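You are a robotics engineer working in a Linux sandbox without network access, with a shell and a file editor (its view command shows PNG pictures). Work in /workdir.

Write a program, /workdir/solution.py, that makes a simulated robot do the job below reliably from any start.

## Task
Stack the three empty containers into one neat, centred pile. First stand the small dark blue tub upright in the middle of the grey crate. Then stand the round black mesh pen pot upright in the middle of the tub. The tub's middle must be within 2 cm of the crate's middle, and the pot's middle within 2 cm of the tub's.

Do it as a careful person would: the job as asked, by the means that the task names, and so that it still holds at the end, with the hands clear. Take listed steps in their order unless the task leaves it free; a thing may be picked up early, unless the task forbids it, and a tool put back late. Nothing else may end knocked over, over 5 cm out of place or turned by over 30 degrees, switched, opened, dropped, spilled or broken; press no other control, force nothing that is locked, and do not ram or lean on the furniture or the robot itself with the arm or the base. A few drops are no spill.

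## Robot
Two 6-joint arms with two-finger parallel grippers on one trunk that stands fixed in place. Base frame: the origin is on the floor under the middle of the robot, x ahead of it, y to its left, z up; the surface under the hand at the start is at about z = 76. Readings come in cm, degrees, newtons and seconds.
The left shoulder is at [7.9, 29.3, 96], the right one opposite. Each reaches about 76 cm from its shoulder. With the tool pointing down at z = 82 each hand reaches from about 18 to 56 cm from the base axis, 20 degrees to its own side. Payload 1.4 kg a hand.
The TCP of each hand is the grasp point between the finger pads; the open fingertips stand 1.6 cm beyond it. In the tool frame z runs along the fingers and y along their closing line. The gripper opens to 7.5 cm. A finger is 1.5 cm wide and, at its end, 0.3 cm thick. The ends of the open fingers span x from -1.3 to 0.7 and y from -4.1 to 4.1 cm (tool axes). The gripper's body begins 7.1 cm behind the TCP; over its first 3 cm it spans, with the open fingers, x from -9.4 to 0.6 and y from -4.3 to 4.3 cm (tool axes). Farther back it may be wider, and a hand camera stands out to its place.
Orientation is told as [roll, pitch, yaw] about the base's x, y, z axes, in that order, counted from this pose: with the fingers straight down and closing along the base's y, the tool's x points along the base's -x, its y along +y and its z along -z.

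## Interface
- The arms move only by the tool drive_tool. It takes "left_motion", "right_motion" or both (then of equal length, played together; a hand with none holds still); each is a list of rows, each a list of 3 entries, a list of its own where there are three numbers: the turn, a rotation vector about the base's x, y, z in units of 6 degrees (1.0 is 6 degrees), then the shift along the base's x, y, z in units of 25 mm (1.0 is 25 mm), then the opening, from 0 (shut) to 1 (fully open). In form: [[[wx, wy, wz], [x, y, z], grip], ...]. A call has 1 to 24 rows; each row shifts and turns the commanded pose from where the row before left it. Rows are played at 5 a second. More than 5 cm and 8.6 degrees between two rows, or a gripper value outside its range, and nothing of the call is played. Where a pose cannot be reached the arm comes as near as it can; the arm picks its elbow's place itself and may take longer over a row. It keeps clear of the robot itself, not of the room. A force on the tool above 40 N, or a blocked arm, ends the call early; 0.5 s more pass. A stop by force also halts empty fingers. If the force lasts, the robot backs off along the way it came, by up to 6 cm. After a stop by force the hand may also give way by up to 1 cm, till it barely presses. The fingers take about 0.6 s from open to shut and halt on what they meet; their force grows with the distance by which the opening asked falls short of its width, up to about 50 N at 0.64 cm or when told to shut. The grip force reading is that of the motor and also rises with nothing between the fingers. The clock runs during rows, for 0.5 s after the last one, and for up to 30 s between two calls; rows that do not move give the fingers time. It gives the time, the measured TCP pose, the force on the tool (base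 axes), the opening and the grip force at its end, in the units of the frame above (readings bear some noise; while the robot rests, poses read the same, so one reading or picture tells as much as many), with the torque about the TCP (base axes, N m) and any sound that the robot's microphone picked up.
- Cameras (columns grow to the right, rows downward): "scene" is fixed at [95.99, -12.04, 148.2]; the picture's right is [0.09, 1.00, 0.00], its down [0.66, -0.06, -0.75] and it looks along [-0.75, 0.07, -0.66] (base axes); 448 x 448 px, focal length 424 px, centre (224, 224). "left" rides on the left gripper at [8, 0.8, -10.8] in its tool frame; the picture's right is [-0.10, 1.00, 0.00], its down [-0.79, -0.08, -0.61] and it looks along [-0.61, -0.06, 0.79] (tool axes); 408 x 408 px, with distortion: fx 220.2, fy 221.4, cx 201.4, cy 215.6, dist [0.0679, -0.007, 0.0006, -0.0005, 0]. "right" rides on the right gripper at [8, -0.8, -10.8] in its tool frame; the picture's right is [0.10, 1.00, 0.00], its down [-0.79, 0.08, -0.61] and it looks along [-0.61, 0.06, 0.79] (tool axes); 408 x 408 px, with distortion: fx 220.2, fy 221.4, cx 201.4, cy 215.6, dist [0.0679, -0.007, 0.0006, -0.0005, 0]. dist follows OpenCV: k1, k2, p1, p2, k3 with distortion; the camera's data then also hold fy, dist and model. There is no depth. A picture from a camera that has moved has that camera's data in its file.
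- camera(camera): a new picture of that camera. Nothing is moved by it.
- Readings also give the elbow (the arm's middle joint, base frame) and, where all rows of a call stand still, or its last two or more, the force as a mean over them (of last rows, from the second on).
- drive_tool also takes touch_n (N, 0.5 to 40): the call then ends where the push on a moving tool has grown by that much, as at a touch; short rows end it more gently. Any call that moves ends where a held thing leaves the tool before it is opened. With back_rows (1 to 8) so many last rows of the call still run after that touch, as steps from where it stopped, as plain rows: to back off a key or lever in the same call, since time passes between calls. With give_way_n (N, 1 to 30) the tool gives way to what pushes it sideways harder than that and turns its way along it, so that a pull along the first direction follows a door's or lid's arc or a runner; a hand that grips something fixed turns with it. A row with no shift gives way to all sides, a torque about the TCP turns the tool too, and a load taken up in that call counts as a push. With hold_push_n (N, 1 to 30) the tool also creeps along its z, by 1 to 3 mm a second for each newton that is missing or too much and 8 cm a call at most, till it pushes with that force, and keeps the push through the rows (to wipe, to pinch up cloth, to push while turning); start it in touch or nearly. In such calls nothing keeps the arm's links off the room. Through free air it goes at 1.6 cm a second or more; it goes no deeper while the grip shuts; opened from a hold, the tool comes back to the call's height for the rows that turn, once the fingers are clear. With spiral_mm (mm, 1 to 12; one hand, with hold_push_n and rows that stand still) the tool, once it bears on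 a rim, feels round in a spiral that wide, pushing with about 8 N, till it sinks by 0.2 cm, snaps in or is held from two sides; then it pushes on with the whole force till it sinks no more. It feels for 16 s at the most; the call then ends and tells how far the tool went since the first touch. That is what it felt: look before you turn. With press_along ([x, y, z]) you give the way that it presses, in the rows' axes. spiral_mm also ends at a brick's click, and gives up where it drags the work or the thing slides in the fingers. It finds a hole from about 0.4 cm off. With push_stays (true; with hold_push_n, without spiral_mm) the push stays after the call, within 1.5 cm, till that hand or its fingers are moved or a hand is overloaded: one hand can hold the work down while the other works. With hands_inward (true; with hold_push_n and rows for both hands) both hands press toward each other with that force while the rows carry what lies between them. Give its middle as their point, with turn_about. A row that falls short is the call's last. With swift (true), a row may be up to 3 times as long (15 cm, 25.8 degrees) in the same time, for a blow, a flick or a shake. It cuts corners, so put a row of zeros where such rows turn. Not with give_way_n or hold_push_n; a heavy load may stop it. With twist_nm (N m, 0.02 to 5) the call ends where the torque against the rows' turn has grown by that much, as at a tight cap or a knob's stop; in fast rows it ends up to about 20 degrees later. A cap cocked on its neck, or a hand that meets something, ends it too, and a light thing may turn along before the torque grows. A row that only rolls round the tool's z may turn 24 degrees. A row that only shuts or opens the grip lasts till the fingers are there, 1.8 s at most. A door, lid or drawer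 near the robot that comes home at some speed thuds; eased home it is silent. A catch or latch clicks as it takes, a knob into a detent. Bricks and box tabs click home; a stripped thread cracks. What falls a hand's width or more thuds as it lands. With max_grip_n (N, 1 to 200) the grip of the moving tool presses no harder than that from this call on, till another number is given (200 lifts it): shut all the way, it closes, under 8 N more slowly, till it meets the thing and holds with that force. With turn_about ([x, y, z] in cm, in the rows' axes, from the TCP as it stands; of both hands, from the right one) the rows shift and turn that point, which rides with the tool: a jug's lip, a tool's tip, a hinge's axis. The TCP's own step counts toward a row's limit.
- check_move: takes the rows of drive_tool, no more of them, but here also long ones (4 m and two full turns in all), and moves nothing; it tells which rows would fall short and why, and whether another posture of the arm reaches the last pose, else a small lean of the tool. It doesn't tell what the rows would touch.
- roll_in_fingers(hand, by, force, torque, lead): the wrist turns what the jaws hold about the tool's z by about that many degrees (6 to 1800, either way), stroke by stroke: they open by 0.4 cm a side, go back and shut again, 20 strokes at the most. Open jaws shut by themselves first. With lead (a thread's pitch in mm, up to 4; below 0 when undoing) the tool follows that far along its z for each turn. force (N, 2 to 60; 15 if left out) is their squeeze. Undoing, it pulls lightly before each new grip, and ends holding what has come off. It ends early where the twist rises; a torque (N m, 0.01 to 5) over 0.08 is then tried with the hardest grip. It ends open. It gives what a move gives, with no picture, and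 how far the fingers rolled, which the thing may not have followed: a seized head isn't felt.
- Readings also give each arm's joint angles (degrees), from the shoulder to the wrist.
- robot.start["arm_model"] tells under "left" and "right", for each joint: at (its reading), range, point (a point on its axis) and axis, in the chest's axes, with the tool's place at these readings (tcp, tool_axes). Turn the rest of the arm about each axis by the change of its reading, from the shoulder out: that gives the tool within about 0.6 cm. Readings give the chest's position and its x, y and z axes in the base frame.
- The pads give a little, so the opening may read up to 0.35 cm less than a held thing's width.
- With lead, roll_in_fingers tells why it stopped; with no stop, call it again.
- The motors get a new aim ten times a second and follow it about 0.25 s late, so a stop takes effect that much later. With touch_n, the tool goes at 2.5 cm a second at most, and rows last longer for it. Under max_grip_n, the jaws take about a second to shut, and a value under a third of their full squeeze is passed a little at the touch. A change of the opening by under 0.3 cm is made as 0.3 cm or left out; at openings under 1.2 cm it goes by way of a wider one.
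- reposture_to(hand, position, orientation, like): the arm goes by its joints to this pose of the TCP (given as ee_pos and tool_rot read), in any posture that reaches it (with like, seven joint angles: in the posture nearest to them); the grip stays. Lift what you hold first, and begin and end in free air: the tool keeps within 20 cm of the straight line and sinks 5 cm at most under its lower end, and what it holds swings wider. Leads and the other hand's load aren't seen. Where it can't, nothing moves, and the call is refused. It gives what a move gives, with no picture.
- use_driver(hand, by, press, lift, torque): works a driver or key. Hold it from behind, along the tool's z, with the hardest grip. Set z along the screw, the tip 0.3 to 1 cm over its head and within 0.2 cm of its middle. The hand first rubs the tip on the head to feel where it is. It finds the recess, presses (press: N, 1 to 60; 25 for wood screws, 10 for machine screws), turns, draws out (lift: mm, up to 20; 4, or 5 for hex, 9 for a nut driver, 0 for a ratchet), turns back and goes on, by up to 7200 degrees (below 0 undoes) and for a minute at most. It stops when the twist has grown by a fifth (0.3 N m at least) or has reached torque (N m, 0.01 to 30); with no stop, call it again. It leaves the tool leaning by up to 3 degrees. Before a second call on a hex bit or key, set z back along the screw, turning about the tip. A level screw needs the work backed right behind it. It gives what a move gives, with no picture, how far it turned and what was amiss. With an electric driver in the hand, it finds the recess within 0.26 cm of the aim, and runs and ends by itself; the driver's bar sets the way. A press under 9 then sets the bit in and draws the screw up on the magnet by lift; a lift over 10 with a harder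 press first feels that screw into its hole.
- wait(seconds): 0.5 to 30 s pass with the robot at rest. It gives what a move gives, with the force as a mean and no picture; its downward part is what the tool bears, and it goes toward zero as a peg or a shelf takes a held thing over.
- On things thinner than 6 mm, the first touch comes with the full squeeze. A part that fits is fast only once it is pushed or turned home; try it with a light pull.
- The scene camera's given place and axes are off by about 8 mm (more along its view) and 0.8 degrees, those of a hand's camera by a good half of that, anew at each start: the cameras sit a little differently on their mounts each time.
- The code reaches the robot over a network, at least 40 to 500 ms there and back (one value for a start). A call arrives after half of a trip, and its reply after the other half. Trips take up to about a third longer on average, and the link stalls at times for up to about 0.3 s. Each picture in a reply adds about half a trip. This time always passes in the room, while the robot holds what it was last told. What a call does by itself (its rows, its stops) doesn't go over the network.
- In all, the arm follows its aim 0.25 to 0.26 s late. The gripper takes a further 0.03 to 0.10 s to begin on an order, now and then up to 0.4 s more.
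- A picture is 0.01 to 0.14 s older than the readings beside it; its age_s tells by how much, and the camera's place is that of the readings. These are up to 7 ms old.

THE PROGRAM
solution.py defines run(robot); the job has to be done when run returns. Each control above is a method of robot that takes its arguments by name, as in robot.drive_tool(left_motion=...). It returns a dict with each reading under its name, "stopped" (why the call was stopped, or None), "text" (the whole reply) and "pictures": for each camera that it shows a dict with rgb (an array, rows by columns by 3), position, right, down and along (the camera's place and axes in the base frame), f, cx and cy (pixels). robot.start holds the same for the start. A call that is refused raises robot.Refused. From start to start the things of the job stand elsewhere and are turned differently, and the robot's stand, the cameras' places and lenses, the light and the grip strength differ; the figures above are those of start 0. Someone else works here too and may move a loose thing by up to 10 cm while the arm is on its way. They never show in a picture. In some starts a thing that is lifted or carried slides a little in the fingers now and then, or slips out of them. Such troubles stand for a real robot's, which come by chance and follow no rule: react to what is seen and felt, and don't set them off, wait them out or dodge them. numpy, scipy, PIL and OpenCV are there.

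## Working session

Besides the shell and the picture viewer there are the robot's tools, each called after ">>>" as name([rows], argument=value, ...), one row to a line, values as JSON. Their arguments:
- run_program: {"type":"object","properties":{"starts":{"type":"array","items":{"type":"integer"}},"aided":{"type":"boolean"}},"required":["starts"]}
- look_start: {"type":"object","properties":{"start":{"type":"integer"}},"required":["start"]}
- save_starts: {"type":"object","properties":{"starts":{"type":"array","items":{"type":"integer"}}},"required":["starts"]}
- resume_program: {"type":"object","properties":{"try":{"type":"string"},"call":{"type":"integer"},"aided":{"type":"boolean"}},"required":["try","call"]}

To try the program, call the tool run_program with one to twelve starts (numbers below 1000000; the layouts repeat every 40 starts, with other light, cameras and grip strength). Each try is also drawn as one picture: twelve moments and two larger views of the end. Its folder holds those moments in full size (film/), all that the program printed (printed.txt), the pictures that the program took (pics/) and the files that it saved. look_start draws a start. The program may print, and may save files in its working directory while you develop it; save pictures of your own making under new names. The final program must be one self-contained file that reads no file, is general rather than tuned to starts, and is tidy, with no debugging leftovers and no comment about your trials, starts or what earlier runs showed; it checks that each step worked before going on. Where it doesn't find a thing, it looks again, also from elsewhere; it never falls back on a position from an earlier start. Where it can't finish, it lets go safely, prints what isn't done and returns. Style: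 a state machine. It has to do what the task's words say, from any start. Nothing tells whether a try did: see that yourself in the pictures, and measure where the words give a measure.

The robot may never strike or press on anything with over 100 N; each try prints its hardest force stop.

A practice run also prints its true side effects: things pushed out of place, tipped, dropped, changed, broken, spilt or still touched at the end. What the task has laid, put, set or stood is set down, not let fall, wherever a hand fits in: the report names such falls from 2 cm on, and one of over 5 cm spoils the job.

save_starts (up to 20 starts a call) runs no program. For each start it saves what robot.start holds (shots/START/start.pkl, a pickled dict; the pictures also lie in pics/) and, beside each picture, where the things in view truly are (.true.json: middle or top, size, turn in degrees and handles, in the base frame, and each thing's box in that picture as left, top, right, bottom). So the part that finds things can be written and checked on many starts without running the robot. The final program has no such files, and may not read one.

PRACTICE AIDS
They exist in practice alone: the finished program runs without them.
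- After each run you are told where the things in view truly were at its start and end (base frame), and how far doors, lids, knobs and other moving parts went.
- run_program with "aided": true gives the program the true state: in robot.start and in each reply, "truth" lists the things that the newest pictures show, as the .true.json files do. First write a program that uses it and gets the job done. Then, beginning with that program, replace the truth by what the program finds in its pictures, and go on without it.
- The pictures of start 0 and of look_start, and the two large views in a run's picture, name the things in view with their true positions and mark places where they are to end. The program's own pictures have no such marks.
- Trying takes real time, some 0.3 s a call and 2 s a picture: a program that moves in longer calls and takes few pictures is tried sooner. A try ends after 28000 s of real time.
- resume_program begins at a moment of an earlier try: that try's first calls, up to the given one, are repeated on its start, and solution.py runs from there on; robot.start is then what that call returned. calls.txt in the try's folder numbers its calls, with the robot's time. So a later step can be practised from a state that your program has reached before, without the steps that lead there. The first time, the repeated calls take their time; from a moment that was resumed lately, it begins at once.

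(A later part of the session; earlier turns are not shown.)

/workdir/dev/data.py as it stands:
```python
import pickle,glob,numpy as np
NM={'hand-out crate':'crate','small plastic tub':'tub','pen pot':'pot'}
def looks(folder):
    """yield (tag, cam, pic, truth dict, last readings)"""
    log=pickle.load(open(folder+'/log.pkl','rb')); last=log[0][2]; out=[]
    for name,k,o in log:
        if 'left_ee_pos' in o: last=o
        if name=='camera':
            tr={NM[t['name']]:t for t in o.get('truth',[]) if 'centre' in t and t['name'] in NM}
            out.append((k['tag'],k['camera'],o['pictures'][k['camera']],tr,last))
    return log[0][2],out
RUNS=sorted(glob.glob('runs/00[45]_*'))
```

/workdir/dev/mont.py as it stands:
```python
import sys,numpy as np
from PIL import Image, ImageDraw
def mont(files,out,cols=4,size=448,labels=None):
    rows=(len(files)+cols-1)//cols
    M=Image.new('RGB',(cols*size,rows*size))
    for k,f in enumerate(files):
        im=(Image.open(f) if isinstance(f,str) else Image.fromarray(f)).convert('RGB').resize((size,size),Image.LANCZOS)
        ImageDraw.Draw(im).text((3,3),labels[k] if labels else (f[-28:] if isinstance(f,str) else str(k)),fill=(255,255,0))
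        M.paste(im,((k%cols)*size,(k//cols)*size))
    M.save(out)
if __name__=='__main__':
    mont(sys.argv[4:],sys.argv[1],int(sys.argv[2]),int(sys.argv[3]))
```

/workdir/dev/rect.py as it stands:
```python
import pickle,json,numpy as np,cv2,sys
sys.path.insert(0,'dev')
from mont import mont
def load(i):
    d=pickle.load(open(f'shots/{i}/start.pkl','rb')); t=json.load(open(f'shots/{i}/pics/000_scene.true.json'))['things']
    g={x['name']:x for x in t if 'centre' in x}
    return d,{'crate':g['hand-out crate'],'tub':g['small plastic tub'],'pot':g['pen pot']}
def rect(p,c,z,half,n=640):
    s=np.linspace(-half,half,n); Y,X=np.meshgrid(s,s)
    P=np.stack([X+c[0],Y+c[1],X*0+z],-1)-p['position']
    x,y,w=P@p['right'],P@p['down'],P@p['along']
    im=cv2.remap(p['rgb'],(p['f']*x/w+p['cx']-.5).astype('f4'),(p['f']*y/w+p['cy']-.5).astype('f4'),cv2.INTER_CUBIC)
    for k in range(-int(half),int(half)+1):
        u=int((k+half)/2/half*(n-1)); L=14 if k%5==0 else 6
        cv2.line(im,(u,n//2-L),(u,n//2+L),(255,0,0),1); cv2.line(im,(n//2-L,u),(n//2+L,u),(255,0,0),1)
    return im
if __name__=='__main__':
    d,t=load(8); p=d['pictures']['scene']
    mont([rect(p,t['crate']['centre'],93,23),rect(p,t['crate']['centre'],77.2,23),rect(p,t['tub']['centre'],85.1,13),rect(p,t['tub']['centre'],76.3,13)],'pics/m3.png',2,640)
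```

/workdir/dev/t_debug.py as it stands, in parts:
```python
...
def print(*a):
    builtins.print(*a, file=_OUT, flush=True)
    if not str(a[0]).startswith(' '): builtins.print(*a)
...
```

```bash
cd /workdir && cat /tmp/bash_jobs.1000/96860a466a33/stdout | tail -60; cat /tmp/bash_jobs.1000/96860a466a33/stderr | tail; ls; ls src dev dev/states; wc -l src/*.py
```

```text
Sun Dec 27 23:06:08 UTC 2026
dev/states/1048.txt 25 Done: the tub is 0.3 cm off the crate's middle, the pot 0.5 cm off the tub's.
dev/states/1050.txt 21 Done: the tub is 0.2 cm off the crate's middle, the pot 0.7 cm off the tub's.
dev/states/1052.txt 25 Done: the tub is 0.3 cm off the crate's middle, the pot 0.8 cm off the tub's.
dev/states/1054.txt 23 END AssertionError(('left', 'runs/035_start1054/pics/125_right.png'))
dev/states/1056.txt 19 Done: the tub is 0.2 cm off the crate's middle, the pot 0.2 cm off the tub's.
dev/states/1060.txt 26 Done: the tub is 0.1 cm off the crate's middle, the pot 0.3 cm off the tub's.
dev/states/1062.txt 14 END AssertionError(('right', 'runs/036_start1062/pics/074_left.png'))
dev/states/1063.txt 9 END AssertionError(('right', 'runs/036_start1063/pics/045_left.png'))
dev/states/1065.txt 26 Done: the tub is 0.9 cm off the crate's middle, the pot 0.4 cm off the tub's.
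dev/states/1070.txt 19 Done: the tub is 0.5 cm off the crate's middle, the pot 0.5 cm off the tub's.
dev/states/1072.txt 35 Done: the tub is 0.3 cm off the crate's middle, the pot 0.5 cm off the tub's.
dev/states/1074.txt 18 Done: the tub is 0.2 cm off the crate's middle, the pot 0.8 cm off the tub's.
dev/states/1077.txt 20 Done: the tub is 0.4 cm off the crate's middle, the pot 0.2 cm off the tub's.
dev/states/1079.txt 19 END AssertionError(('right', 'runs/038_start1079/pics/099_left.png'))
dev/states/1081.txt 18 Done: the tub is 0.2 cm off the crate's middle, the pot 0.4 cm off the tub's.
dev/states/1082.txt 25 Done: the tub is 0.3 cm off the crate's middle, the pot 0.7 cm off the tub's.
__pycache__
dev
pics
runs
shots
solution.py
solution_v4_24of24.py
solution_v5_12of12.py
solution_v6_11of12.py
solution_v7_22of22.py
solution_v8_11of12.py
src
src_v1
src_v2
src_v3
src_v4
src_v5
src_v6
src_v7
src_v8
start0
dev:
col.py
data.py
e1.py
e10.py
e11.py
e12.py
e13.py
e14.py
e15.py
e16.py
e17.py
e18.py
e19.py
e2.py
e20.py
e21.py
e22.py
e23.py
e24.py
e26.py
e28.py
e29.py
e3.py
e4.py
e5.py
e6.py
e7.py
e8.py
e9.py
ed.py
elb.py
kin.py
lib.py
mont.py
rect.py
replay.py
replay2.py
replay3.py
st.py
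state.py
states
summ.py
sup.py
t_aided.py
t_body.py
t_debug.py
t_drop.py
t_drop2.py
t_drop3.py
t_resume.py
t_wedge.py
v0.py

dev/states:
1048.pkl
1048.txt
1050.pkl
1050.txt
1052.pkl
1052.txt
1054.pkl
1054.txt
1056.pkl
1056.txt
1060.pkl
1060.txt
1062.pkl
1062.txt
1063.pkl
1063.txt
1065.pkl
1065.txt
1070.pkl
1070.txt
1072.pkl
1072.txt
1074.pkl
1074.txt
1077.pkl
1077.txt
1079.pkl
1079.txt
1081.pkl
1081.txt
1082.pkl
1082.txt

src:
a_geom.py
b_arm.py
c_plan.py
d_see.py
e_world.py
f_job.py
  243 src/a_geom.py
  198 src/b_arm.py
  198 src/c_plan.py
  230 src/d_see.py
  197 src/e_world.py
  349 src/f_job.py
 1415 total
```

```bash
cd /workdir && diff -u <(cat src_v8/*.py) <(cat src/*.py); cat dev/state.py dev/lib.py dev/e26.py
```

```text
--- /dev/fd/63	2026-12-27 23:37:06.985980259 +0000
+++ /dev/fd/62	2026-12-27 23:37:06.985980259 +0000
@@ -182,12 +182,13 @@
 
 class Crate(Container):
     least_support = 0.38
+    hole_pitch = np.array([4.256, 4.82, 0])
 
     def __init__(self):
         super().__init__("crate", 40.0, 30.0, 17.0, corner=2.0, taper=0.0, wall=1.0, floor=1.2)
         inner, normals = self.ring(self.height, self.wall, 1.2)
         hole, sides = outline(1.25, 1.25, 0, self.floor, 1.25)
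-        grid = [(4.256 * (i - 3.5), 4.82 * (j - 2), 0) for i in range(8) for j in range(5)]
+        grid = [self.hole_pitch * (i - 3.5, j - 2, 0) for i in range(8) for j in range(5)]
         self.rings = [edges(*self.ring(self.height, 0, 1.2), LIGHT_GREY), edges(inner, -normals, LIT),
                       np.vstack([edges(hole + place, -sides, LIGHT_GREY) for place in grid])]
         self.foot = edges(*self.ring(0, 0.4, 1.2), LIGHT_GREY)
@@ -705,6 +706,10 @@
         step = amounts * self.spread
         return self.pivot @ frame(step[:3], cv2.Rodrigues(step[3:])[0]) @ np.linalg.inv(self.pivot)
 
+    def amounts_for(self, shift, turns=(0, 0, 0)):
+        """The amounts that make this shift, given in base axes, along with these amounts of its turns."""
+        return np.r_[shift @ self.pivot[:3, :3] / self.spread[:3], turns]
+
     def slopes(self, points, gradients):
         """How a quantity with these gradients at these points changes with the six amounts."""
         axes, levers = self.pivot[:3, :3], points - self.pivot[:3, 3]
@@ -794,14 +799,17 @@
     return [{name: amounts} for amounts in np.random.default_rng(0).normal(size=(count, 6))]
 
 
-def best_fit(pictures, shapes, poses, freedoms, start, changes):
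-    """The best of several fits: from the given start, then from the best so far with each of the changes in turn."""
+def best_fit(pictures, shapes, poses, freedoms, start, changes=(), hops=()):
+    """The best of several fits: from the given start, then from the best so far with each of the changes put in
+    and each of the hops added, in turn."""
     def fit(amounts, doubt):
         return Fit(pictures, shapes, poses, freedoms, amounts, doubt)
 
     best = max(fit(start, 0.9), fit(start, 0.2), key=lambda found: found.score)
     for change in changes:
         best = max(best, fit({**best.amounts, **change}, 0.6), key=lambda found: found.score)
+    for name, hop in hops:
+        best = max(best, fit({**best.amounts, name: best.amounts[name] + hop}, 0.3), key=lambda found: found.score)
     return fit(best.amounts, 0.1)
 
 
@@ -861,9 +869,14 @@
     return places + [place @ frame((0, 0, POT.height)) @ turn("x", 180) for place in places if is_lying(place)]
 
 
-# Ways in which a held thing may have moved in the fingers (slide, sag, swing), in units of their usual sizes.
+# Ways in which a held thing may have moved in the fingers: slide (cm down), sag and swing (in their usual sizes).
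 HOLD_CHANGES = [(0, sag, swing) for sag in (-3, 3) for swing in (0, -1.5, 1.5)]
-HOLD_CHANGES += [(3, 0, 0)] + [(1, 0, swing) for swing in (-2, 2, -4, 4, -6, 6)] + [(0, 0, 0)]
+HOLD_CHANGES += [(0.6, 0, swing) for swing in (-2, 2, -4, 4, -6, 6)]
+HOLD_CHANGES += [(slide, 0, swing) for slide in (1.5, 2.8) for swing in (0, -1.5, 1.5)] + [(0, 0, 0)]
+# Offsets of a hand from its reading that are tried after a long move.
+HAND_OFFSETS = np.vstack([np.zeros(3), 2.0 * turn("z", np.arange(0, 360, 45))[:, :3, 0]])
+HOLE_STEPS = [(1, 0, 0), (-1, 0, 0), (0, 1, 0), (0, -1, 0)]
+LONG_MOVE = 12
 
 
 class World:
@@ -939,10 +952,25 @@
                 poses[name + " tool"] = arm.pose
                 freedoms[name] = Freedom(bodies + [name + " tool"], arm.pose, 0.6 * doubt, twist)
         shapes = shapes or [thing for thing in (CRATE, TUB, POT) if thing in poses]
-        changes = [change for side in SIDES if side in freedoms for change in throws(side, tries)]
-        if self.held and tries:
-            changes += [{"hold": (0, 0, *change, 0)} for change in HOLD_CHANGES]
-        return best_fit(pictures, shapes, poses, freedoms, start or {}, changes)
+        others = self.other_starts(poses, freedoms, tries) if tries else ()
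+        return best_fit(pictures, shapes, poses, freedoms, start or {}, *others)
+
+    def other_starts(self, poses, freedoms, tries):
+        """Changes and hops to start further fits from, for hands and holds that are farther off than usual.
+
+        The grid of holes in the crate's floor also suits a hand's picture when the hand is taken to be one hole off."""
+        changes, hops = [], []
+        for side in (side for side in SIDES if side in freedoms):
+            arm, amounts_for = self.arms[side], freedoms[side].amounts_for
+            changes += throws(side, tries)
+            if arm.travel > LONG_MOVE:
+                changes += [{side: amounts_for(offset - arm.shift)} for offset in HAND_OFFSETS]
+                if CRATE in poses:
+                    hops += [(side, amounts_for(poses[CRATE][:3, :3] @ (CRATE.hole_pitch * step))) for step in HOLE_STEPS]
+        if self.held:
+            changes += [{"hold": freedoms["hold"].amounts_for((0, 0, -slide), (sag, swing, 0))}
+                        for slide, sag, swing in HOLD_CHANGES]
+        return changes, hops
 
     def candidates(self, pictures, cameras, thing):
         """Places where the thing may be: its last one, others near it and, if it is missing, anywhere, the pot also fallen."""
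@@ -1361,6 +1389,7 @@
         if self.transfer is None:
             return self.survey
         arm, thing = self.transfer.arm, self.transfer.thing
+        arm.travel += 2 * LONG_MOVE  # where the hand is may be what was wrong
         self.troubles_with_load += 1
         if self.world.held and arm.pinches_wall() and self.troubles_with_load <= MOST_RETRIES + 2:
             return self.lift
from lib import *
import json
from PIL import Image
def pic(f):
    if isinstance(f,dict): return f
    d=json.load(open(f[:-3]+'json')); d['rgb']=np.array(Image.open(f).convert('RGB')); return d
class Cam:
    def __init__(s,start,files): s.start=start; s.files=list(files)
    def camera(s,camera): return {'pictures':{camera:pic(s.files.pop(0))}}
def world_at(start,S):
    w=World(Cam(start,S['files']))
    for s,a in w.arms.items(): vars(a).update({k:(v.copy() if hasattr(v,'copy') else v) for k,v in S['arms'][s].items()})
    w.places={TH[n]:p for n,p in S['places'].items()}; w.missing={TH[n] for n in S['missing']}
    w.held=S['held'] and (w.arms[S['held'][0]],TH[S['held'][1]],S['held'][2]); w.scene,w.scene_doubt=S['scene']
    return w,[w.arms[s] for s in S['sides']],[TH[n] for n in S['seek']]
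def tell(w,a):
    f=w.fit
    return ' '.join([f'{f.score:.0f}',*[f'{t.name[0]}{t.middle(f.poses[t]).round(1).tolist()}' for t in STACK if t in f.poses],'h',str(a.shift.round(1).tolist()),str(Rotation.from_matrix(a.twist).as_rotvec(degrees=True).round(1).tolist()),sup(f)])
import sys,os,time,pickle,glob; sys.path.insert(0,'dev')
exec(''.join(open(f).read() for f in sorted(glob.glob(os.environ.get('SRC','src')+'/*.py'))))
from mont import mont
from rect import load
from data import looks,RUNS
np.set_printoptions(precision=2,suppress=True,floatmode='fixed',linewidth=200)
cv2.setNumThreads(1)
def tilt_of(pose): return np.degrees(np.arccos(np.clip(pose[..., 2, 2], -1, 1)))
TH={'crate':CRATE,'tub':TUB,'pot':POT}
def tpose(th,t): return standing(*t['centre'][:2],t['centre'][2]-th.height/2,t['yaw'])
IDS=[i for i in range(200) if os.path.exists(f'shots/{i}/start.pkl')]
def draw(rgb,pic,fit,k=2,gamma=.6):
    im=cv2.resize((255*(rgb/255.)**gamma).astype('u1'),None,fx=k,fy=k,interpolation=cv2.INTER_CUBIC)
    cs,_=cv2.findContours(cv2.resize(pic.covered,None,fx=k,fy=k),cv2.RETR_LIST,cv2.CHAIN_APPROX_SIMPLE); cv2.drawContours(im,cs,-1,(255,0,255),1)
    for (p,sh),rows in fit.rows.items():
        if p is not pic or not len(rows): continue
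        uv=pic.pixels(fit.poses[pic.camera],moved(fit.poses[sh],rows[:,:3]))
        for a,b in zip(uv,fit.support[pic,sh]): cv2.circle(im,tuple((np.clip((a+.5)*k*4-2,-9999,9999)).astype(int).tolist()),int(2.5*k),(0,255,0) if b>.5 else (255,255,0) if b>.25 else (255,0,0),-1,cv2.LINE_AA,2)
    return im
def sup(fit): return ' '.join(f'{c.camera[0]}:{getattr(s,"name","f")[0]} {v.mean():.2f}/{len(v)}' for (c,s),v in fit.support.items())
from state import *
start=pickle.load(open('shots/1083/start.pkl','rb')); SV=pickle.load(open('/tmp/rp_1083.pkl','rb'))
S=SV['117']
for dx,dy in [(0,0)]+[(2*np.cos(a),2*np.sin(a)) for a in np.arange(8)*np.pi/4]:
    w,arms,seek=world_at(start,S); a=arms[0]
    if dx==dy==0: print('prior',a.shift,Rotation.from_matrix(a.twist).as_rotvec(degrees=True),a.travel)
    a.shift=a.shift+(dx,dy,0); t=time.time(); w.look(arms,seek); print(f'{dx:.1f} {dy:.1f}',tell(w,a),w.fit.amounts['hold'].round(1).tolist(),f'{time.time()-t:.1f}s')
```

```bash
cd /workdir && cat dev/e29.py; cat src/e_world.py src/f_job.py
```

```text
from state import *
import lib
start=pickle.load(open('shots/1083/start.pkl','rb')); SV=pickle.load(open('/tmp/rp_1083.pkl','rb')); S=dict(SV['117'],held=None)
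P='runs/038_start1083/pics/'; S['files']=[P+'287_scene.png',P+'288_right.png']
w,arms,_=world_at(start,S); a=arms[0]; w.places[POT]=standing(38.8,-40.3,76,0); w.places[TUB]=standing(47.4,-3.5,77.2,-90)
mount=np.linalg.inv(a.reading(start))@Picture('right',start['pictures']['right']).told
c=tool_coords(Picture('right',pic(S['files'][1])).told@np.linalg.inv(mount)); a.note({'right_ee_pos':c[:3],'right_tool_rot':c[3:],'right_width':7.5})
a.shift=np.array([-.1,1.2,-.5]); a.twist=Rotation.from_rotvec([-4.2,2,2.8],degrees=True).as_matrix()
init=Fit.__init__
def init2(s,pictures,shapes,poses,freedoms,st,doubt):
    init(s,pictures,shapes,poses,freedoms,st,doubt)
    if CRATE in shapes and TUB not in shapes and len(shapes)>1:
        s0=(freedoms['right'].motion(np.array(st.get('right',np.zeros(6))))@poses['right tool'])[:3,3]-a.read[:3,3]
        print(doubt,s0.round(1).tolist(),'->',(s.poses['right tool'][:3,3]-a.read[:3,3]).round(1).tolist(),s.amounts['right'].round(1).tolist(),f'{s.score:.0f}',sup(s))
Fit.__init__=init2
w.look(arms,[CRATE,TUB]); print(tell(w,a))


# Ways in which a held thing may have moved in the fingers: slide (cm down), sag and swing (in their usual sizes).
HOLD_CHANGES = [(0, sag, swing) for sag in (-3, 3) for swing in (0, -1.5, 1.5)]
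HOLD_CHANGES += [(0.6, 0, swing) for swing in (-2, 2, -4, 4, -6, 6)]
HOLD_CHANGES += [(slide, 0, swing) for slide in (1.5, 2.8) for swing in (0, -1.5, 1.5)] + [(0, 0, 0)]
# Offsets of a hand from its reading that are tried after a long move.
HAND_OFFSETS = np.vstack([np.zeros(3), 2.0 * turn("z", np.arange(0, 360, 45))[:, :3, 0]])
HOLE_STEPS = [(1, 0, 0), (-1, 0, 0), (0, 1, 0), (0, -1, 0)]
LONG_MOVE = 12


class World:
    """What is believed about the arms, the cameras and the containers, and the looking that keeps it true."""

    def __init__(self, robot):
        self.robot = robot
        self.arms = {side: Arm(robot, side) for side in SIDES}
        self.places = {}  # the poses in which the containers were last seen standing
        self.missing = set(STACK)  # those that are yet to be found, or found again
        self.held = None  # the arm, the container and its pose in the tool frame
        self.scene, self.scene_doubt = Picture("scene", robot.start["pictures"]["scene"]).told, 1.0
        self.pictures, self.fit = [], None  # those of the last look

    def calibrate(self, arm):
        """Finds how the hand's camera sits on its mount, from the open fingers in its first picture and a new one."""
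        replies = self.robot.start, self.robot.camera(camera=arm.side)
        pictures = [Picture(arm.side, reply["pictures"][arm.side]) for reply in replies]
        mount = np.linalg.inv(arm.reading(self.robot.start)) @ pictures[0].told
        fingers, freedoms = Fingers(FULL_OPENING), {"mount": Freedom([arm.side], mount, (0.3, 0.3, 0.5), 0.5)}
        fit = best_fit(pictures, [fingers], {arm.side: mount, fingers: np.eye(4)}, freedoms, {}, throws("mount", 8))
        arm.mount = fit.poses[arm.side]

    def camera_pose(self, camera):
        return self.scene if camera == "scene" else self.arms[camera].pose @ self.arms[camera].mount

    def picture(self, camera):
        """A new picture, with what the robot hides marked in it."""
        picture, pose = Picture(camera, self.robot.camera(camera=camera)["pictures"][camera]), self.camera_pose(camera)
        for side, arm in self.arms.items():
            if side == camera:
                hulls = Fingers(arm.opening).hulls + [np.array([(0.6, y, z, 0.2) for y in (-7, 7) for z in (-6.6, -9)])]
                parts = [placed(arm.pose, hull) for hull in hulls]
                picture.covered[int(0.8 * picture.size[1]):] = 1
            else:
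                hand, links = placed(arm.pose, hand_balls(arm.opening) + (0, 0, 0, 0.7)), arm.link_balls(arm.pose)
                elbow, wrist = links[7:9] + (0, 0, 0, 2), np.vstack([links[-1], hand[-8]])
                parts = [hand[:-6], hand[-6:], links[:8], elbow, links[8:], wrist]
            for part in parts:
                picture.cover(pose, part)
        return picture

    def floor_under(self, thing, point):
        """The height at which a container would stand at that point."""
        levels = [place[2, 3] + other.floor for other, place in self.places.items()
                  if other.half[0] > thing.half[0] and other.surrounds(place, point)]
        return max(levels, default=TABLE_Z)

    def solve(self, pictures, places, loose=(), start=None, shapes=None, tries=0):
        """Fits cameras and containers to the pictures. The loose containers may be well off the given places."""
        poses, freedoms = dict(places), {}
        for thing, place in places.items():
            size = 4 if thing in loose else 1
            shift, rotation = (0.25, 0.25, 0), (0, 0, 0.7 * (thing is not POT))
            if is_fallen(place):
                place, shift, rotation = frame(thing.middle(place), place[:3, :3]), (0.15, 0.25, 0.25), (2, 2, 0)
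            freedoms[thing] = Freedom([thing], place, size * np.array(shift), size * np.array(rotation))
        riders = {picture.camera: [picture.camera] for picture in pictures}
        poses.update({camera: self.camera_pose(camera) for camera in riders})
        if self.held:
            arm, thing, hold = self.held
            poses[thing] = arm.pose @ hold
            freedoms["hold"] = Freedom([thing], arm.pose, (0.6, 0.2, 0.6), (1.5, 6, 1.5))
            riders.setdefault(arm.side, []).append(thing)
        for name, bodies in riders.items():
            if name == "scene":
                shift = self.scene_doubt * np.array([0.6, 0.6, 1.2])
                freedoms[name] = Freedom(bodies, self.scene, shift, 0.6 * self.scene_doubt)
            else:
                arm = self.arms[name]
                doubt = min(0.35 + arm.travel / 25, 1)
                twist = 3 if arm.travel == np.inf else 2 * doubt
                poses[name + " tool"] = arm.pose
                freedoms[name] = Freedom(bodies + [name + " tool"], arm.pose, 0.6 * doubt, twist)
        shapes = shapes or [thing for thing in (CRATE, TUB, POT) if thing in poses]
        others = self.other_starts(poses, freedoms, tries) if tries else ()
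        return best_fit(pictures, shapes, poses, freedoms, start or {}, *others)

    def other_starts(self, poses, freedoms, tries):
        """Changes and hops to start further fits from, for hands and holds that are farther off than usual.

        The grid of holes in the crate's floor also suits a hand's picture when the hand is taken to be one hole off."""
        changes, hops = [], []
        for side in (side for side in SIDES if side in freedoms):
            arm, amounts_for = self.arms[side], freedoms[side].amounts_for
            changes += throws(side, tries)
            if arm.travel > LONG_MOVE:
                changes += [{side: amounts_for(offset - arm.shift)} for offset in HAND_OFFSETS]
                if CRATE in poses:
                    hops += [(side, amounts_for(poses[CRATE][:3, :3] @ (CRATE.hole_pitch * step))) for step in HOLE_STEPS]
        if self.held:
            changes += [{"hold": freedoms["hold"].amounts_for((0, 0, -slide), (sag, swing, 0))}
                        for slide, sag, swing in HOLD_CHANGES]
        return changes, hops

    def candidates(self, pictures, cameras, thing):
        """Places where the thing may be: its last one, others near it and, if it is missing, anywhere, the pot also fallen."""
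        found = [self.places[thing]] if thing in self.places else []
        areas = [(place[:3, 3], 14) for place in found]
        if thing in self.missing:
            areas.append((np.array([48, 0, TABLE_Z]), 65))
            areas += [(self.places[base][:3, 3] + (0, 0, base.floor), base.half[0])
                      for base in STACK[:STACK.index(thing)] if base in self.places]
        for picture, (centre, span) in itertools.product(pictures, areas):
            for place in likely_places(picture, cameras[picture.camera], thing, centre, span):
                foot = moved(place, thing.ring(0, 1.0, 2.0)[0])
                supported = all(abs(self.floor_under(thing, point) - centre[2]) < 0.1 for point in foot)
                if supported and not any(thing.same_place(place, other) for other in found):
                    flipped = found and place[:3, 0] @ found[0][:3, 0] < 0
                    found.append(place @ turn("z", 180) if flipped else place)
        if thing is POT and thing in self.places and (thing in self.missing or is_fallen(found[0])):
            ticks = np.arange(-40, 40, 0.8) if thing in self.missing else np.arange(-14, 14, 0.5)
            spots = [POT.middle(found[0]) + (x, y, 0) for x, y in itertools.product(ticks, ticks)]
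            spots = [(*spot[:2], self.floor_under(POT, spot)) for spot in spots]
            spots += [(x, y, z + TUB.height - 2) for x, y, z in spots if z > TABLE_Z]  # wedged on the tub's rim
            found += fallen_places(pictures, cameras, np.array(spots))
        return found

    def find(self, pictures, fit, places, thing):
        """The best fit of the thing among those places. A fallen pose has more freedom to suit one picture by chance,
        so it must be clearly better than a standing one and agree with every picture."""
        best, to_beat = None, 12 if thing in self.missing else -np.inf
        for place in self.candidates(pictures, fit.poses, thing):
            trial = self.solve(pictures, {**places, thing: place}, [thing], fit.amounts, [thing])
            score = trial.score + 5 * (place is self.places.get(thing)) - 15 * is_fallen(place)
            doubtful = is_fallen(place) and not (is_fallen(trial.poses[thing]) and min(trial.shares(thing), default=0) > 0.39)
            if score > to_beat and not doubtful:
                best, to_beat = trial, score
        return best

    def look(self, arms, seek=()):
        """Brings the beliefs up to date from new pictures of the scene camera and these arms' cameras.

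        It searches afresh for the things in seek, and tells whether it found them all."""
        pictures = [self.picture(camera) for camera in ["scene"] + [arm.side for arm in arms]]
        places = {thing: place for thing, place in self.places.items() if thing not in {*seek, *self.missing}}
        fit = self.solve(pictures, places, tries=6)
        for thing in sorted(seek, key=STACK.index):
            best = self.find(pictures, fit, places, thing)
            if best and best.shows(thing):
                places[thing] = self.places[thing] = best.poses[thing]
                fit = self.solve(pictures, places, seek, {**best.amounts, thing: np.zeros(6)}, tries=4)
        self.fit, self.pictures = fit, pictures
        self.places.update({thing: fit.poses[thing] for thing in places})
        self.scene, self.scene_doubt = fit.poses["scene"], 0.15
        for arm in arms:
            arm.believe(fit.poses[arm.side + " tool"])
        if self.held:
            arm, thing, _ = self.held
            self.held = arm, thing, np.linalg.inv(arm.pose) @ fit.poses[thing]
        self.missing = {*seek, *self.missing} - set(places)
        return not self.missing & set(seek)

    def obstacles(self, arm, leave_out=None, other_parked=False):
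        """A function that tells how far points are from all that this arm must not touch."""
        other = next(candidate for candidate in self.arms.values() if candidate is not arm)
        pose = parking(other) if other_parked else other.pose
        balls = np.vstack([other.link_balls(pose)[9::3], placed(pose, np.array([(-2, 0, -5, 8), (0, 0, -14, 10)]))])
        walls = [(thing, np.linalg.inv(place)) for thing, place in self.places.items() if thing is not leave_out]
        ground = TABLE_Z - 1.5 if self.held else TABLE_Z + CRATE.height * bool(self.missing)

        def distances(points):
            stand = np.maximum(points[..., 0] - 13, points[..., 2] - 93)
            room = np.minimum(points[..., 2] - ground, stand)
            for thing, back in walls:
                room = np.minimum(room, thing.distance(moved(back, points)))
            for ball in balls:
                room = np.minimum(room, np.linalg.norm(points - ball[:3], axis=-1) - ball[3])
            return room

        return distances

    def bare_table(self, thing, place):
        """Whether the last pictures show bare wood wherever they show the table under the thing at that place."""
        points = moved(place, np.vstack([thing.ring(0, inset)[0] for inset in (-1, 1)]))
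        for picture in self.pictures:
            camera = self.fit.poses[picture.camera]
            pixels = picture.pixels(camera, points)
            shown = picture.shows(pixels)
            for other, other_place in self.places.items():
                back = np.linalg.inv(other_place)
                shown &= ~other.hides(moved(back, camera[None, :3, 3])[0], moved(back, points))
            if shown.sum() >= 15:
                brightness, paleness, _ = picture.sample(pixels[None, shown], np.ones(1))[0].T
                if np.mean(paleness < -0.15 * brightness) > 0.8:
                    return True
        return False


# ------------------------------------------------------------------ the job

NEAT = 1.2  # a container farther off its base's middle is set again
GOOD_ENOUGH = 1.6  # the same once it has been set again twice, or is the base for the next
MOST_TROUBLES = 15
MOST_GRIPS = 14
MOST_RETRIES = 3  # with a load; then it is put back where it came from
SEARCH_POINTS = [(48, 12), (48, -12), (45, 45), (45, -45), (68, 25), (68, -25), (30, 65), (30, -65)]


class Stacking:
    """The state machine. Each state is a method that returns the next state, or None at the end."""

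    def __init__(self, robot):
        self.world = World(robot)
        self.transfer = None  # the move in hand
        self.dragging = None  # the drag in hand
        self.origin = None  # where the held thing was picked up
        self.homes = {}  # where each container last stood on the table
        self.settings = {TUB: 0, POT: 0}
        self.troubles = self.troubles_with_load = self.grips = self.plans = self.searches = 0

    def run(self):
        state = self.survey
        while state:
            try:
                state = state()
            except Trouble as trouble:
                print(f"{state.__name__}: {trouble}")
                self.troubles += 1
                if state in (self.approach, self.grasp):
                    self.transfer.arm.failed_picks.append(self.world.places[self.transfer.thing] @ self.transfer.grip)
                state = self.recover if self.troubles <= MOST_TROUBLES else self.give_up

    # ---- helpers

    def path_to(self, arm, goal):
        balls = hand_balls(arm.opening)
        if self.world.held and self.world.held[0] is arm:
            _, thing, hold = self.world.held
            below = thing.balls[thing.balls[:, 2] == 0] - (0, 0, SLIDE_ROOM, 0)
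            balls = np.vstack([balls, placed(hold, thing.balls), placed(hold, below)])
        return plan_path(arm, goal, balls, self.world.obstacles(arm))

    def go(self, arm, goal):
        if not arm.is_at(goal, 2):
            arm.follow(self.path_to(arm, goal))

    def park(self, but=None):
        for arm in self.world.arms.values():
            if arm is not but:
                self.go(arm, parking(arm))

    def look_down_at(self, point, arm, seek):
        self.park(but=arm)
        self.go(arm, lookout(arm, point))
        arm.set_opening(FULL_OPENING)
        self.world.look([arm], seek)

    def look_at_load(self, seek=()):
        arm, thing, _ = self.world.held
        self.world.look([arm], seek)
        if not arm.pinches_wall() or (self.world.fit.shares(thing) and not self.world.fit.shows(thing)):
            raise Trouble(f"the {thing.name} is not in the fingers")
        if self.transfer.base and not self.world.fit.shows(CRATE):
            raise Trouble("the crate is not where it was")

    def offset(self, thing):
        """How far the thing's middle is from the middle of its base; infinite if it does not stand in it."""
        base, places = STACK[STACK.index(thing) - 1], self.world.places
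        if not {thing, base} <= set(places) - self.world.missing:
            return np.inf
        x, y, z = places[thing][:3, 3] - places[base][:3, 3]
        return np.hypot(x, y) if abs(z - base.floor) < 0.1 and not is_fallen(places[thing]) else np.inf

    def next_thing(self):
        for thing in (TUB, POT):
            settled = self.settings[thing] > 2 or (thing is TUB and self.transfer and self.transfer.thing is POT)
            if self.offset(thing) > (GOOD_ENOUGH if settled else NEAT):
                return thing
        return None

    def plan_stacking(self, thing):
        """The transfer onto its base or, where that leaves only poor grips, first to a spot that gives a good one."""
        world, base = self.world, STACK[STACK.index(thing) - 1]
        yaws = dict.fromkeys(range(0, 360, 15), 0) if thing is POT else {0: 0, 90: 0.4, 180: 0, 270: 0.4}
        spots = [(standing(0, 0, base.floor, yaw), cost) for yaw, cost in yaws.items()]
        best, place = plan_transfer(world, thing, base, spots), world.places[thing]
        if best.merit < 1.7 and place[2, 3] < TABLE_Z + 0.1 and self.grips < MOST_GRIPS // 2:
            to_beat = best.merit + 0.5
            for spot, cost in table_spots(world, thing, place):
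                first = plan_transfer(world, thing, None, [(spot, 0)])
                world.places[thing] = spot
                merit = min(first.merit + 0.5, plan_transfer(world, thing, base, spots).merit) - cost
                world.places[thing] = place
                if merit > to_beat:
                    best, to_beat = first, merit
        return best

    def resting_pose(self):
        return self.world.places.get(self.transfer.base, np.eye(4)) @ self.transfer.spot

    def hover_pose(self, height):
        """The release pose, raised until the held thing's lowest point is that high above its floor."""
        arm, thing, hold = self.world.held
        rest = self.resting_pose()
        pose = release_pose(arm, thing, hold, rest, self.world.obstacles(arm))
        return raised(pose, height + rest[2, 3] - moved(pose @ hold, thing.balls[:, :3])[:, 2].min())

    def rise_clear(self, arm, thing):
        """Draws the open fingers out until they are above the thing's rim."""
        place = self.world.places[thing]
        above = before_rim(thing, place, np.linalg.inv(place) @ arm.pose, 4.8)
        for _ in range(3):
            if arm.pose[2, 3] < above[2, 3] - 1:
                arm.nudge(above)

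    def let_go(self, floor):
        """Opens the fingers and takes the thing to stand on that floor, right under where it was held."""
        arm, thing, hold = self.world.held
        place = arm.pose @ hold
        self.world.held, self.world.places[thing] = None, standing(*place[:2, 3], floor, yaw_of(place))
        arm.set_opening(LET_GO)
        self.rise_clear(arm, thing)

    def unload(self):
        """Lowers what is still held straight down until it meets something, and lets go. It must then be found again."""
        arm, thing, hold = self.world.held
        place = arm.pose @ hold
        floor = self.world.floor_under(thing, place[:3, 3])
        if arm.pinches_wall():
            with contextlib.suppress(Trouble):
                arm.nudge(raised(arm.pose, floor - place[2, 3] - 0.5), step=0.5, touch_n=15)
        self.world.missing.add(thing)
        self.let_go(floor)

    def free_hand(self):
        """Gets the working hand off and away from the thing."""
        arm, thing = self.transfer.arm, self.transfer.thing
        if self.world.held:
            self.unload()
        if arm.grip == 0:
            arm.set_opening(LET_GO)
        if arm.grip < 1:
            with contextlib.suppress(Trouble):
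                self.rise_clear(arm, thing)

    # ---- states

    def survey(self):
        """Raises both hands out of the way, learns how their cameras sit and finds the containers."""
        self.park()
        for arm in self.world.arms.values():
            arm.set_opening(FULL_OPENING)
            self.world.calibrate(arm)
        self.world.look(self.world.arms.values(), STACK)
        return self.decide

    def search(self):
        """Looks for the missing containers from another place."""
        if self.searches == len(SEARCH_POINTS):
            return self.give_up
        point = np.array(SEARCH_POINTS[self.searches])
        self.searches += 1
        self.look_down_at(point, self.world.arms["left" if point[1] > 0 else "right"], self.world.missing)
        return self.decide

    def decide(self):
        """Picks the next thing to move, the place for it, the arm and the grip."""
        world, places = self.world, self.world.places
        if world.missing:
            return self.search
        self.plans += 1
        self.homes.update({thing: place for thing, place in places.items() if place[2, 3] < TABLE_Z + 0.1})
        thing = self.next_thing()
        if thing is None:
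            return self.finish
        if self.grips >= MOST_GRIPS or self.plans > 3 * MOST_GRIPS:
            return self.give_up
        if is_fallen(places[POT]) or (thing is TUB and places[POT][2, 3] > TABLE_Z + 0.1):
            spots = table_spots(world, POT, self.homes[POT], range(0, 360, 30)) if POT in self.homes else []
            transfer = plan_transfer(world, POT, None, spots)
            if transfer and transfer.margin < 1 and is_lying(places[POT]) and places[POT][2, 3] < TABLE_Z + 4.7:
                self.dragging = plan_drag(world, spots)
                if self.dragging:
                    return self.drag
        else:
            transfer = self.plan_stacking(thing)
        if transfer is None or transfer.margin < 0.3:
            raise Trouble("no grip is within reach for the next move")
        self.transfer = transfer
        return self.approach

    def drag(self):
        """Drags the lying pot round, under the open fingers, to where its wall can be pinched."""
        world, (arm, first, last) = self.world, self.dragging
        planned = world.places[POT]
        self.park(but=arm)
        arm.set_opening(SADDLE)
        self.go(arm, raised(first, 6))
        if world.look([arm], [POT]) and POT.same_place(planned, world.places[POT]):
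            self.grips += 1
            first = frame(POT.middle(world.places[POT]) - POT.middle(planned)) @ first
            arm.settle(raised(first, 3))
            arm.nudge(raised(first, 0.8), step=0.5)
            world.places[POT] = last @ np.linalg.inv(first) @ world.places[POT]
            arm.drag(last)
            world.look([arm], [POT])
        return self.decide

    def approach(self):
        """Brings the open fingers over the wall, and starts over if the thing is no longer where it was."""
        world, arm, thing, grip = self.world, self.transfer.arm, self.transfer.thing, self.transfer.grip
        planned = world.places[thing]
        self.park(but=arm)
        arm.set_opening(STRADDLE)
        self.go(arm, before_rim(thing, planned, grip, 5.3))
        for _ in range(4):
            before = world.places[thing]
            if not (world.look([arm], [thing]) and thing.same_place(planned, world.places[thing], 1.5)):
                return self.decide
            above = before_rim(thing, world.places[thing], grip, 3.5)
            if thing.same_place(before, world.places[thing], 0.6) and arm.is_at(above, 0.7):
                return self.grasp
            arm.settle(above)
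        raise Trouble(f"the hand does not come to rest over the {thing.name}")

    def grasp(self):
        """Goes down astride the wall and pinches it. Where the crate hides the thing, the opening alone tells of the grip."""
        world, arm, thing, grip = self.world, self.transfer.arm, self.transfer.thing, self.transfer.grip
        self.grips += 1
        planned = world.places[thing]
        arm.nudge(planned @ grip, touch_n=min(15 + 3 * self.troubles, 30))
        if world.look([arm], [thing]) and not thing.same_place(planned, world.places[thing]):
            raise Trouble(f"the {thing.name} is not between the fingers")
        arm.settle(world.places[thing] @ grip, 0.35)
        arm.set_opening(0)
        if not arm.pinches_wall():
            raise Trouble(f"the fingers missed the {thing.name}")
        world.held = arm, thing, np.linalg.inv(grip)
        world.missing.discard(thing)
        self.origin = world.places.pop(thing)
        self.troubles_with_load = self.searches = 0
        return self.lift

    def lift(self):
        """Lifts the thing a little and sees how it sits in the fingers; after a trouble, also where the others are."""
        self.transfer.arm.nudge(raised(self.transfer.arm.pose, 3.5))
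        self.look_at_load(STACK[:STACK.index(self.transfer.thing)] if self.troubles_with_load else ())
        base_moved = self.world.missing or (self.transfer.base is TUB and self.offset(TUB) > GOOD_ENOUGH)
        if self.transfer.base and (base_moved or self.troubles_with_load > MOST_RETRIES):
            self.transfer = self.transfer._replace(base=None, spot=self.origin)
        return self.carry

    def carry(self):
        """Carries the thing to just above the rim that it goes down into, looks, and goes on to near the floor."""
        world, base = self.world, self.transfer.base
        arm, thing, hold = world.held
        path = self.path_to(arm, self.hover_pose(3))
        if base:
            planned = world.places[base]
            lowest = moved(path @ hold, thing.balls[:, :3])[..., 2].min(-1)
            high = np.nonzero(lowest > planned[2, 3] + base.height + 2.5)[0]
            if len(high):
                arm.follow(path[:high[-1] + 1], step=3)
                self.look_at_load([base])
                if world.missing or not base.same_place(planned, world.places[base]):
                    raise Trouble(f"the {base.name} is not where it was")
                path = self.path_to(arm, self.hover_pose(3))
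        arm.follow(path, step=2)
        self.look_at_load()
        return self.align

    def align(self):
        """Centres the thing just above its floor, by what the cameras show."""
        arm = self.transfer.arm
        for _ in range(3):
            arm.settle(self.hover_pose(1.3), 0.25)
            self.look_at_load()
            if arm.is_at(self.hover_pose(1.3), 0.5):
                return self.set_down
        if not arm.is_at(self.hover_pose(1.3), 1.5):
            raise Trouble("the hand does not come to rest over the place")
        return self.set_down

    def set_down(self):
        """Lowers the thing onto its floor, pressing no more than the joints' lag calls for, and lets go."""
        arm, thing, hold = self.world.held
        rest = self.resting_pose()
        level = (rest @ np.linalg.inv(hold))[2, 3]
        allowed = arm.pose[2, 3] - level + 1.0
        while arm.pose[2, 3] > level + 0.1 and allowed > 0.1:
            drop = min(arm.pose[2, 3] - level + 0.1, allowed)
            arm.nudge(raised(arm.pose, -drop), step=0.5)
            allowed -= drop
        self.settings[thing] += self.transfer.base is not None
        self.let_go(rest[2, 3])
        return self.inspect

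    def inspect(self):
        """Looks from above at where the thing has come to stand."""
        arm, thing = self.transfer.arm, self.transfer.thing
        if self.transfer.base:
            self.look_down_at(self.world.places[CRATE][:3, 3], arm, STACK[:STACK.index(thing) + 1])
        else:
            self.world.look([arm], [thing])
        return self.decide

    def finish(self):
        """Takes the hands away and checks the pile once more."""
        self.park()
        self.world.look(self.world.arms.values(), STACK)
        if self.next_thing():
            return self.decide
        print(f"Done: the tub is {self.offset(TUB):.1f} cm off the crate's middle, "
              f"the pot {self.offset(POT):.1f} cm off the tub's.")
        return None

    def recover(self):
        """Goes on with what is still held; else draws back and looks where things are."""
        if self.transfer is None:
            return self.survey
        arm, thing = self.transfer.arm, self.transfer.thing
        arm.travel += 2 * LONG_MOVE  # where the hand is may be what was wrong
        self.troubles_with_load += 1
        if self.world.held and arm.pinches_wall() and self.troubles_with_load <= MOST_RETRIES + 2:
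            return self.lift
        self.free_hand()
        self.look_down_at(self.world.places[thing][:3, 3], arm, STACK[:STACK.index(thing) + 1])
        return self.decide

    def give_up(self):
        """Lets go safely, takes the hands away and tells what is left undone."""
        if self.transfer:
            with contextlib.suppress(Trouble):
                self.free_hand()
        with contextlib.suppress(Trouble):
            self.park()
            self.world.look([], STACK)
        for base, thing in zip(STACK, STACK[1:]):
            if self.offset(thing) > GOOD_ENOUGH:
                print(f"Not done: the {thing.name} is not seen standing in the middle of the {base.name}.")
        return None


def run(robot):
    Stacking(robot).run()
```

```bash
cd /workdir && cat dev/replay.py; PYTHONPATH=dev python -c "
import pickle
d=pickle.load(open('dev/states/1082.pkl','rb'))
print(list(d))
k=list(d)[5]
S=d[k]
print({a:(b if a not in ('arms','places','scene','held','result') else '...') for a,b in S.items()})
print(S['arms']['left'].keys()); print(S['result'].keys()); print(S['result']['arms'], S['result']['score'], S['result']['poses'].keys())
for k,S in d.items(): print(k,S.get('by') or S['result'].get('by'),S['sides'],[round(float(S['arms'][s]['travel']),1) for s in S['sides']],S['seek'],bool(S['held']))
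"; awk 'length>130' src/*.py
```

```text
"""replay.py RUN START LAST : feeds a try's pictures to the program again; saves the beliefs before each look"""
from lib import *
import json,copy
from PIL import Image
RUN,START,LAST=sys.argv[1],sys.argv[2],int(sys.argv[3])
def pic(f):
    d=json.load(open(f[:-3]+'json')); d['rgb']=np.array(Image.open(f).convert('RGB')); return d
class End(Exception): pass
class Fake:
    class Refused(Exception): pass
    def __init__(s):
        s.start=pickle.load(open(f'shots/{START}/start.pkl','rb')); s.files=[f for f in sorted(glob.glob(f'runs/{RUN}/pics/*.png')) if '/000_' not in f]
        s.mount={a:np.linalg.inv(tool_pose(np.r_[s.start[a+'_ee_pos'],s.start[a+'_tool_rot']]))@Picture(a,s.start['pictures'][a]).told for a in SIDES}
        s.state={k:v for k,v in s.start.items() if k[:4] in('left','righ')}; s.shown=[]
    def camera(s,camera):
        f=s.files.pop(0); assert camera in f,(camera,f); s.shown.append(f)
        if int(f.split('/')[-1][:3])>LAST: raise End
        return {'pictures':{camera:pic(f)}}
    def drive_tool(s,**k):
        a='left' if 'left_motion' in k else 'right'; g=k[a+'_motion'][-1][2]
        s.state[a+'_width']=g*7.5 if g else .6
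        c=tool_coords(J.world.arms[a].command); s.state[a+'_ee_pos'],s.state[a+'_tool_rot']=c[:3],c[3:]
        return dict(s.state,stopped=None,text='')
R=Fake(); J=Stacking(R); look=World.look; SAVE={}
def look2(w,arms,seek=()):
    arms=list(arms)
    for a,f in zip(arms,R.files[1:]):
        c=tool_coords(Picture(a.side,pic(f)).told@np.linalg.inv(R.mount[a.side])); R.state[a.side+'_ee_pos'],R.state[a.side+'_tool_rot']=c[:3],c[3:]; a.note(R.state); a.command=a.read
    n=R.files[0].split('/')[-1][:3]
    SAVE[n]=dict(files=R.files[:1+len(arms)],sides=[a.side for a in arms],seek=[t.name for t in seek],places={t.name:p for t,p in w.places.items()},missing=[t.name for t in w.missing],
        held=w.held and (w.held[0].side,w.held[1].name,w.held[2]),scene=(w.scene,w.scene_doubt),arms={s:{k:v for k,v in vars(a).items() if k!='robot'} for s,a in w.arms.items()})
    ok=look(w,arms,seek); f=w.fit; a=arms[-1]
    print(n,sys._getframe(1).f_code.co_name,[t.name[0] for t in seek],'miss',[t.name[0] for t in w.missing],*[f'{t.name[0]}{t.middle(f.poses[t]).round(1).tolist()}{yaw_of(f.poses[t]):.0f}' for t in STACK if t in f.poses],
          'h',a.shift.round(1).tolist(),Rotation.from_matrix(a.twist).as_rotvec(degrees=True).round(1).tolist(),sup(f),('hold',(f.amounts['hold']).round(1).tolist()) if w.held else '',flush=True)
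    for p,fn in zip(w.pictures,SAVE[n]['files']): Image.fromarray(draw(pic(fn)['rgb'],p,f)).save(f'/tmp/rp_{n}_{p.camera}.png')
    return ok
World.look=look2
try: J.run()
except End: pass
finally: pickle.dump(SAVE,open(f'/tmp/rp_{START}.pkl','wb'))
['006', '012', '017', '021', '026', '029', '033', '040', '045', '050', '054', '059', '064', '068', '073', '085', '091', '095', '098', '102', '107', '110', '114', '123', '126']
{'files': ['runs/038_start1082/pics/029_scene.png', 'runs/038_start1082/pics/030_left.png'], 'sides': ['left'], 'seek': [], 'places': '...', 'missing': [], 'held': '...', 'scene': '...', 'arms': '...', 'result': '...'}
dict_keys(['side', 'base', 'shoulder_out', 'upper', 'fore', 'neck', 'wrist', 'pitch_limit', 'roll_limit', 'shift', 'twist', 'mount', 'travel', 'failed_picks', 'command', 'read', 'grip', 'opening'])
dict_keys(['arms', 'poses', 'score', 'by', 'sup', 'held'])
{'left': (array([-0.3312251 , -0.04154643, -0.14093829]), array([[ 9.98808238e-01,  1.94711668e-02, -4.47546348e-02],
       [-1.94199015e-02,  9.99810167e-01,  1.58001492e-03],
       [ 4.47769037e-02, -7.09001319e-04,  9.98996760e-01]]))} 406.7483258796775 dict_keys(['crate', 'tub', 'pot'])
006 survey ['left', 'right'] [inf, inf] ['crate', 'tub', 'pot'] False
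012 approach ['left'] [27.4] ['tub'] False
017 approach ['left'] [2.0] ['tub'] False
021 grasp ['left'] [6.4] ['tub'] False
026 look_at_load ['left'] [5.6] [] True
029 look_at_load ['left'] [3.8] [] True
033 look_at_load ['left'] [1.9] [] True
040 inspect ['left'] [9.4] ['tub'] False
045 approach ['left'] [12.8] ['tub'] False
050 approach ['left'] [2.2] ['tub'] False
054 grasp ['left'] [6.1] ['tub'] False
059 look_at_load ['left'] [5.7] [] True
064 look_at_load ['left'] [38.9] ['crate'] True
068 look_at_load ['left'] [17.8] [] True
073 look_at_load ['left'] [1.9] [] True
085 look_down_at ['left'] [35.6] ['crate', 'tub'] False
091 approach ['right'] [23.8] ['pot'] False
095 approach ['right'] [2.3] ['pot'] False
098 grasp ['right'] [6.1] ['pot'] False
102 look_at_load ['right'] [5.2] [] True
107 look_at_load ['right'] [33.0] ['tub'] True
110 look_at_load ['right'] [10.8] [] True
114 look_at_load ['right'] [2.3] [] True
123 look_down_at ['right'] [29.1] ['crate', 'tub', 'pot'] False
126 finish ['left', 'right'] [27.7, 28.3] ['crate', 'tub', 'pot'] False
```

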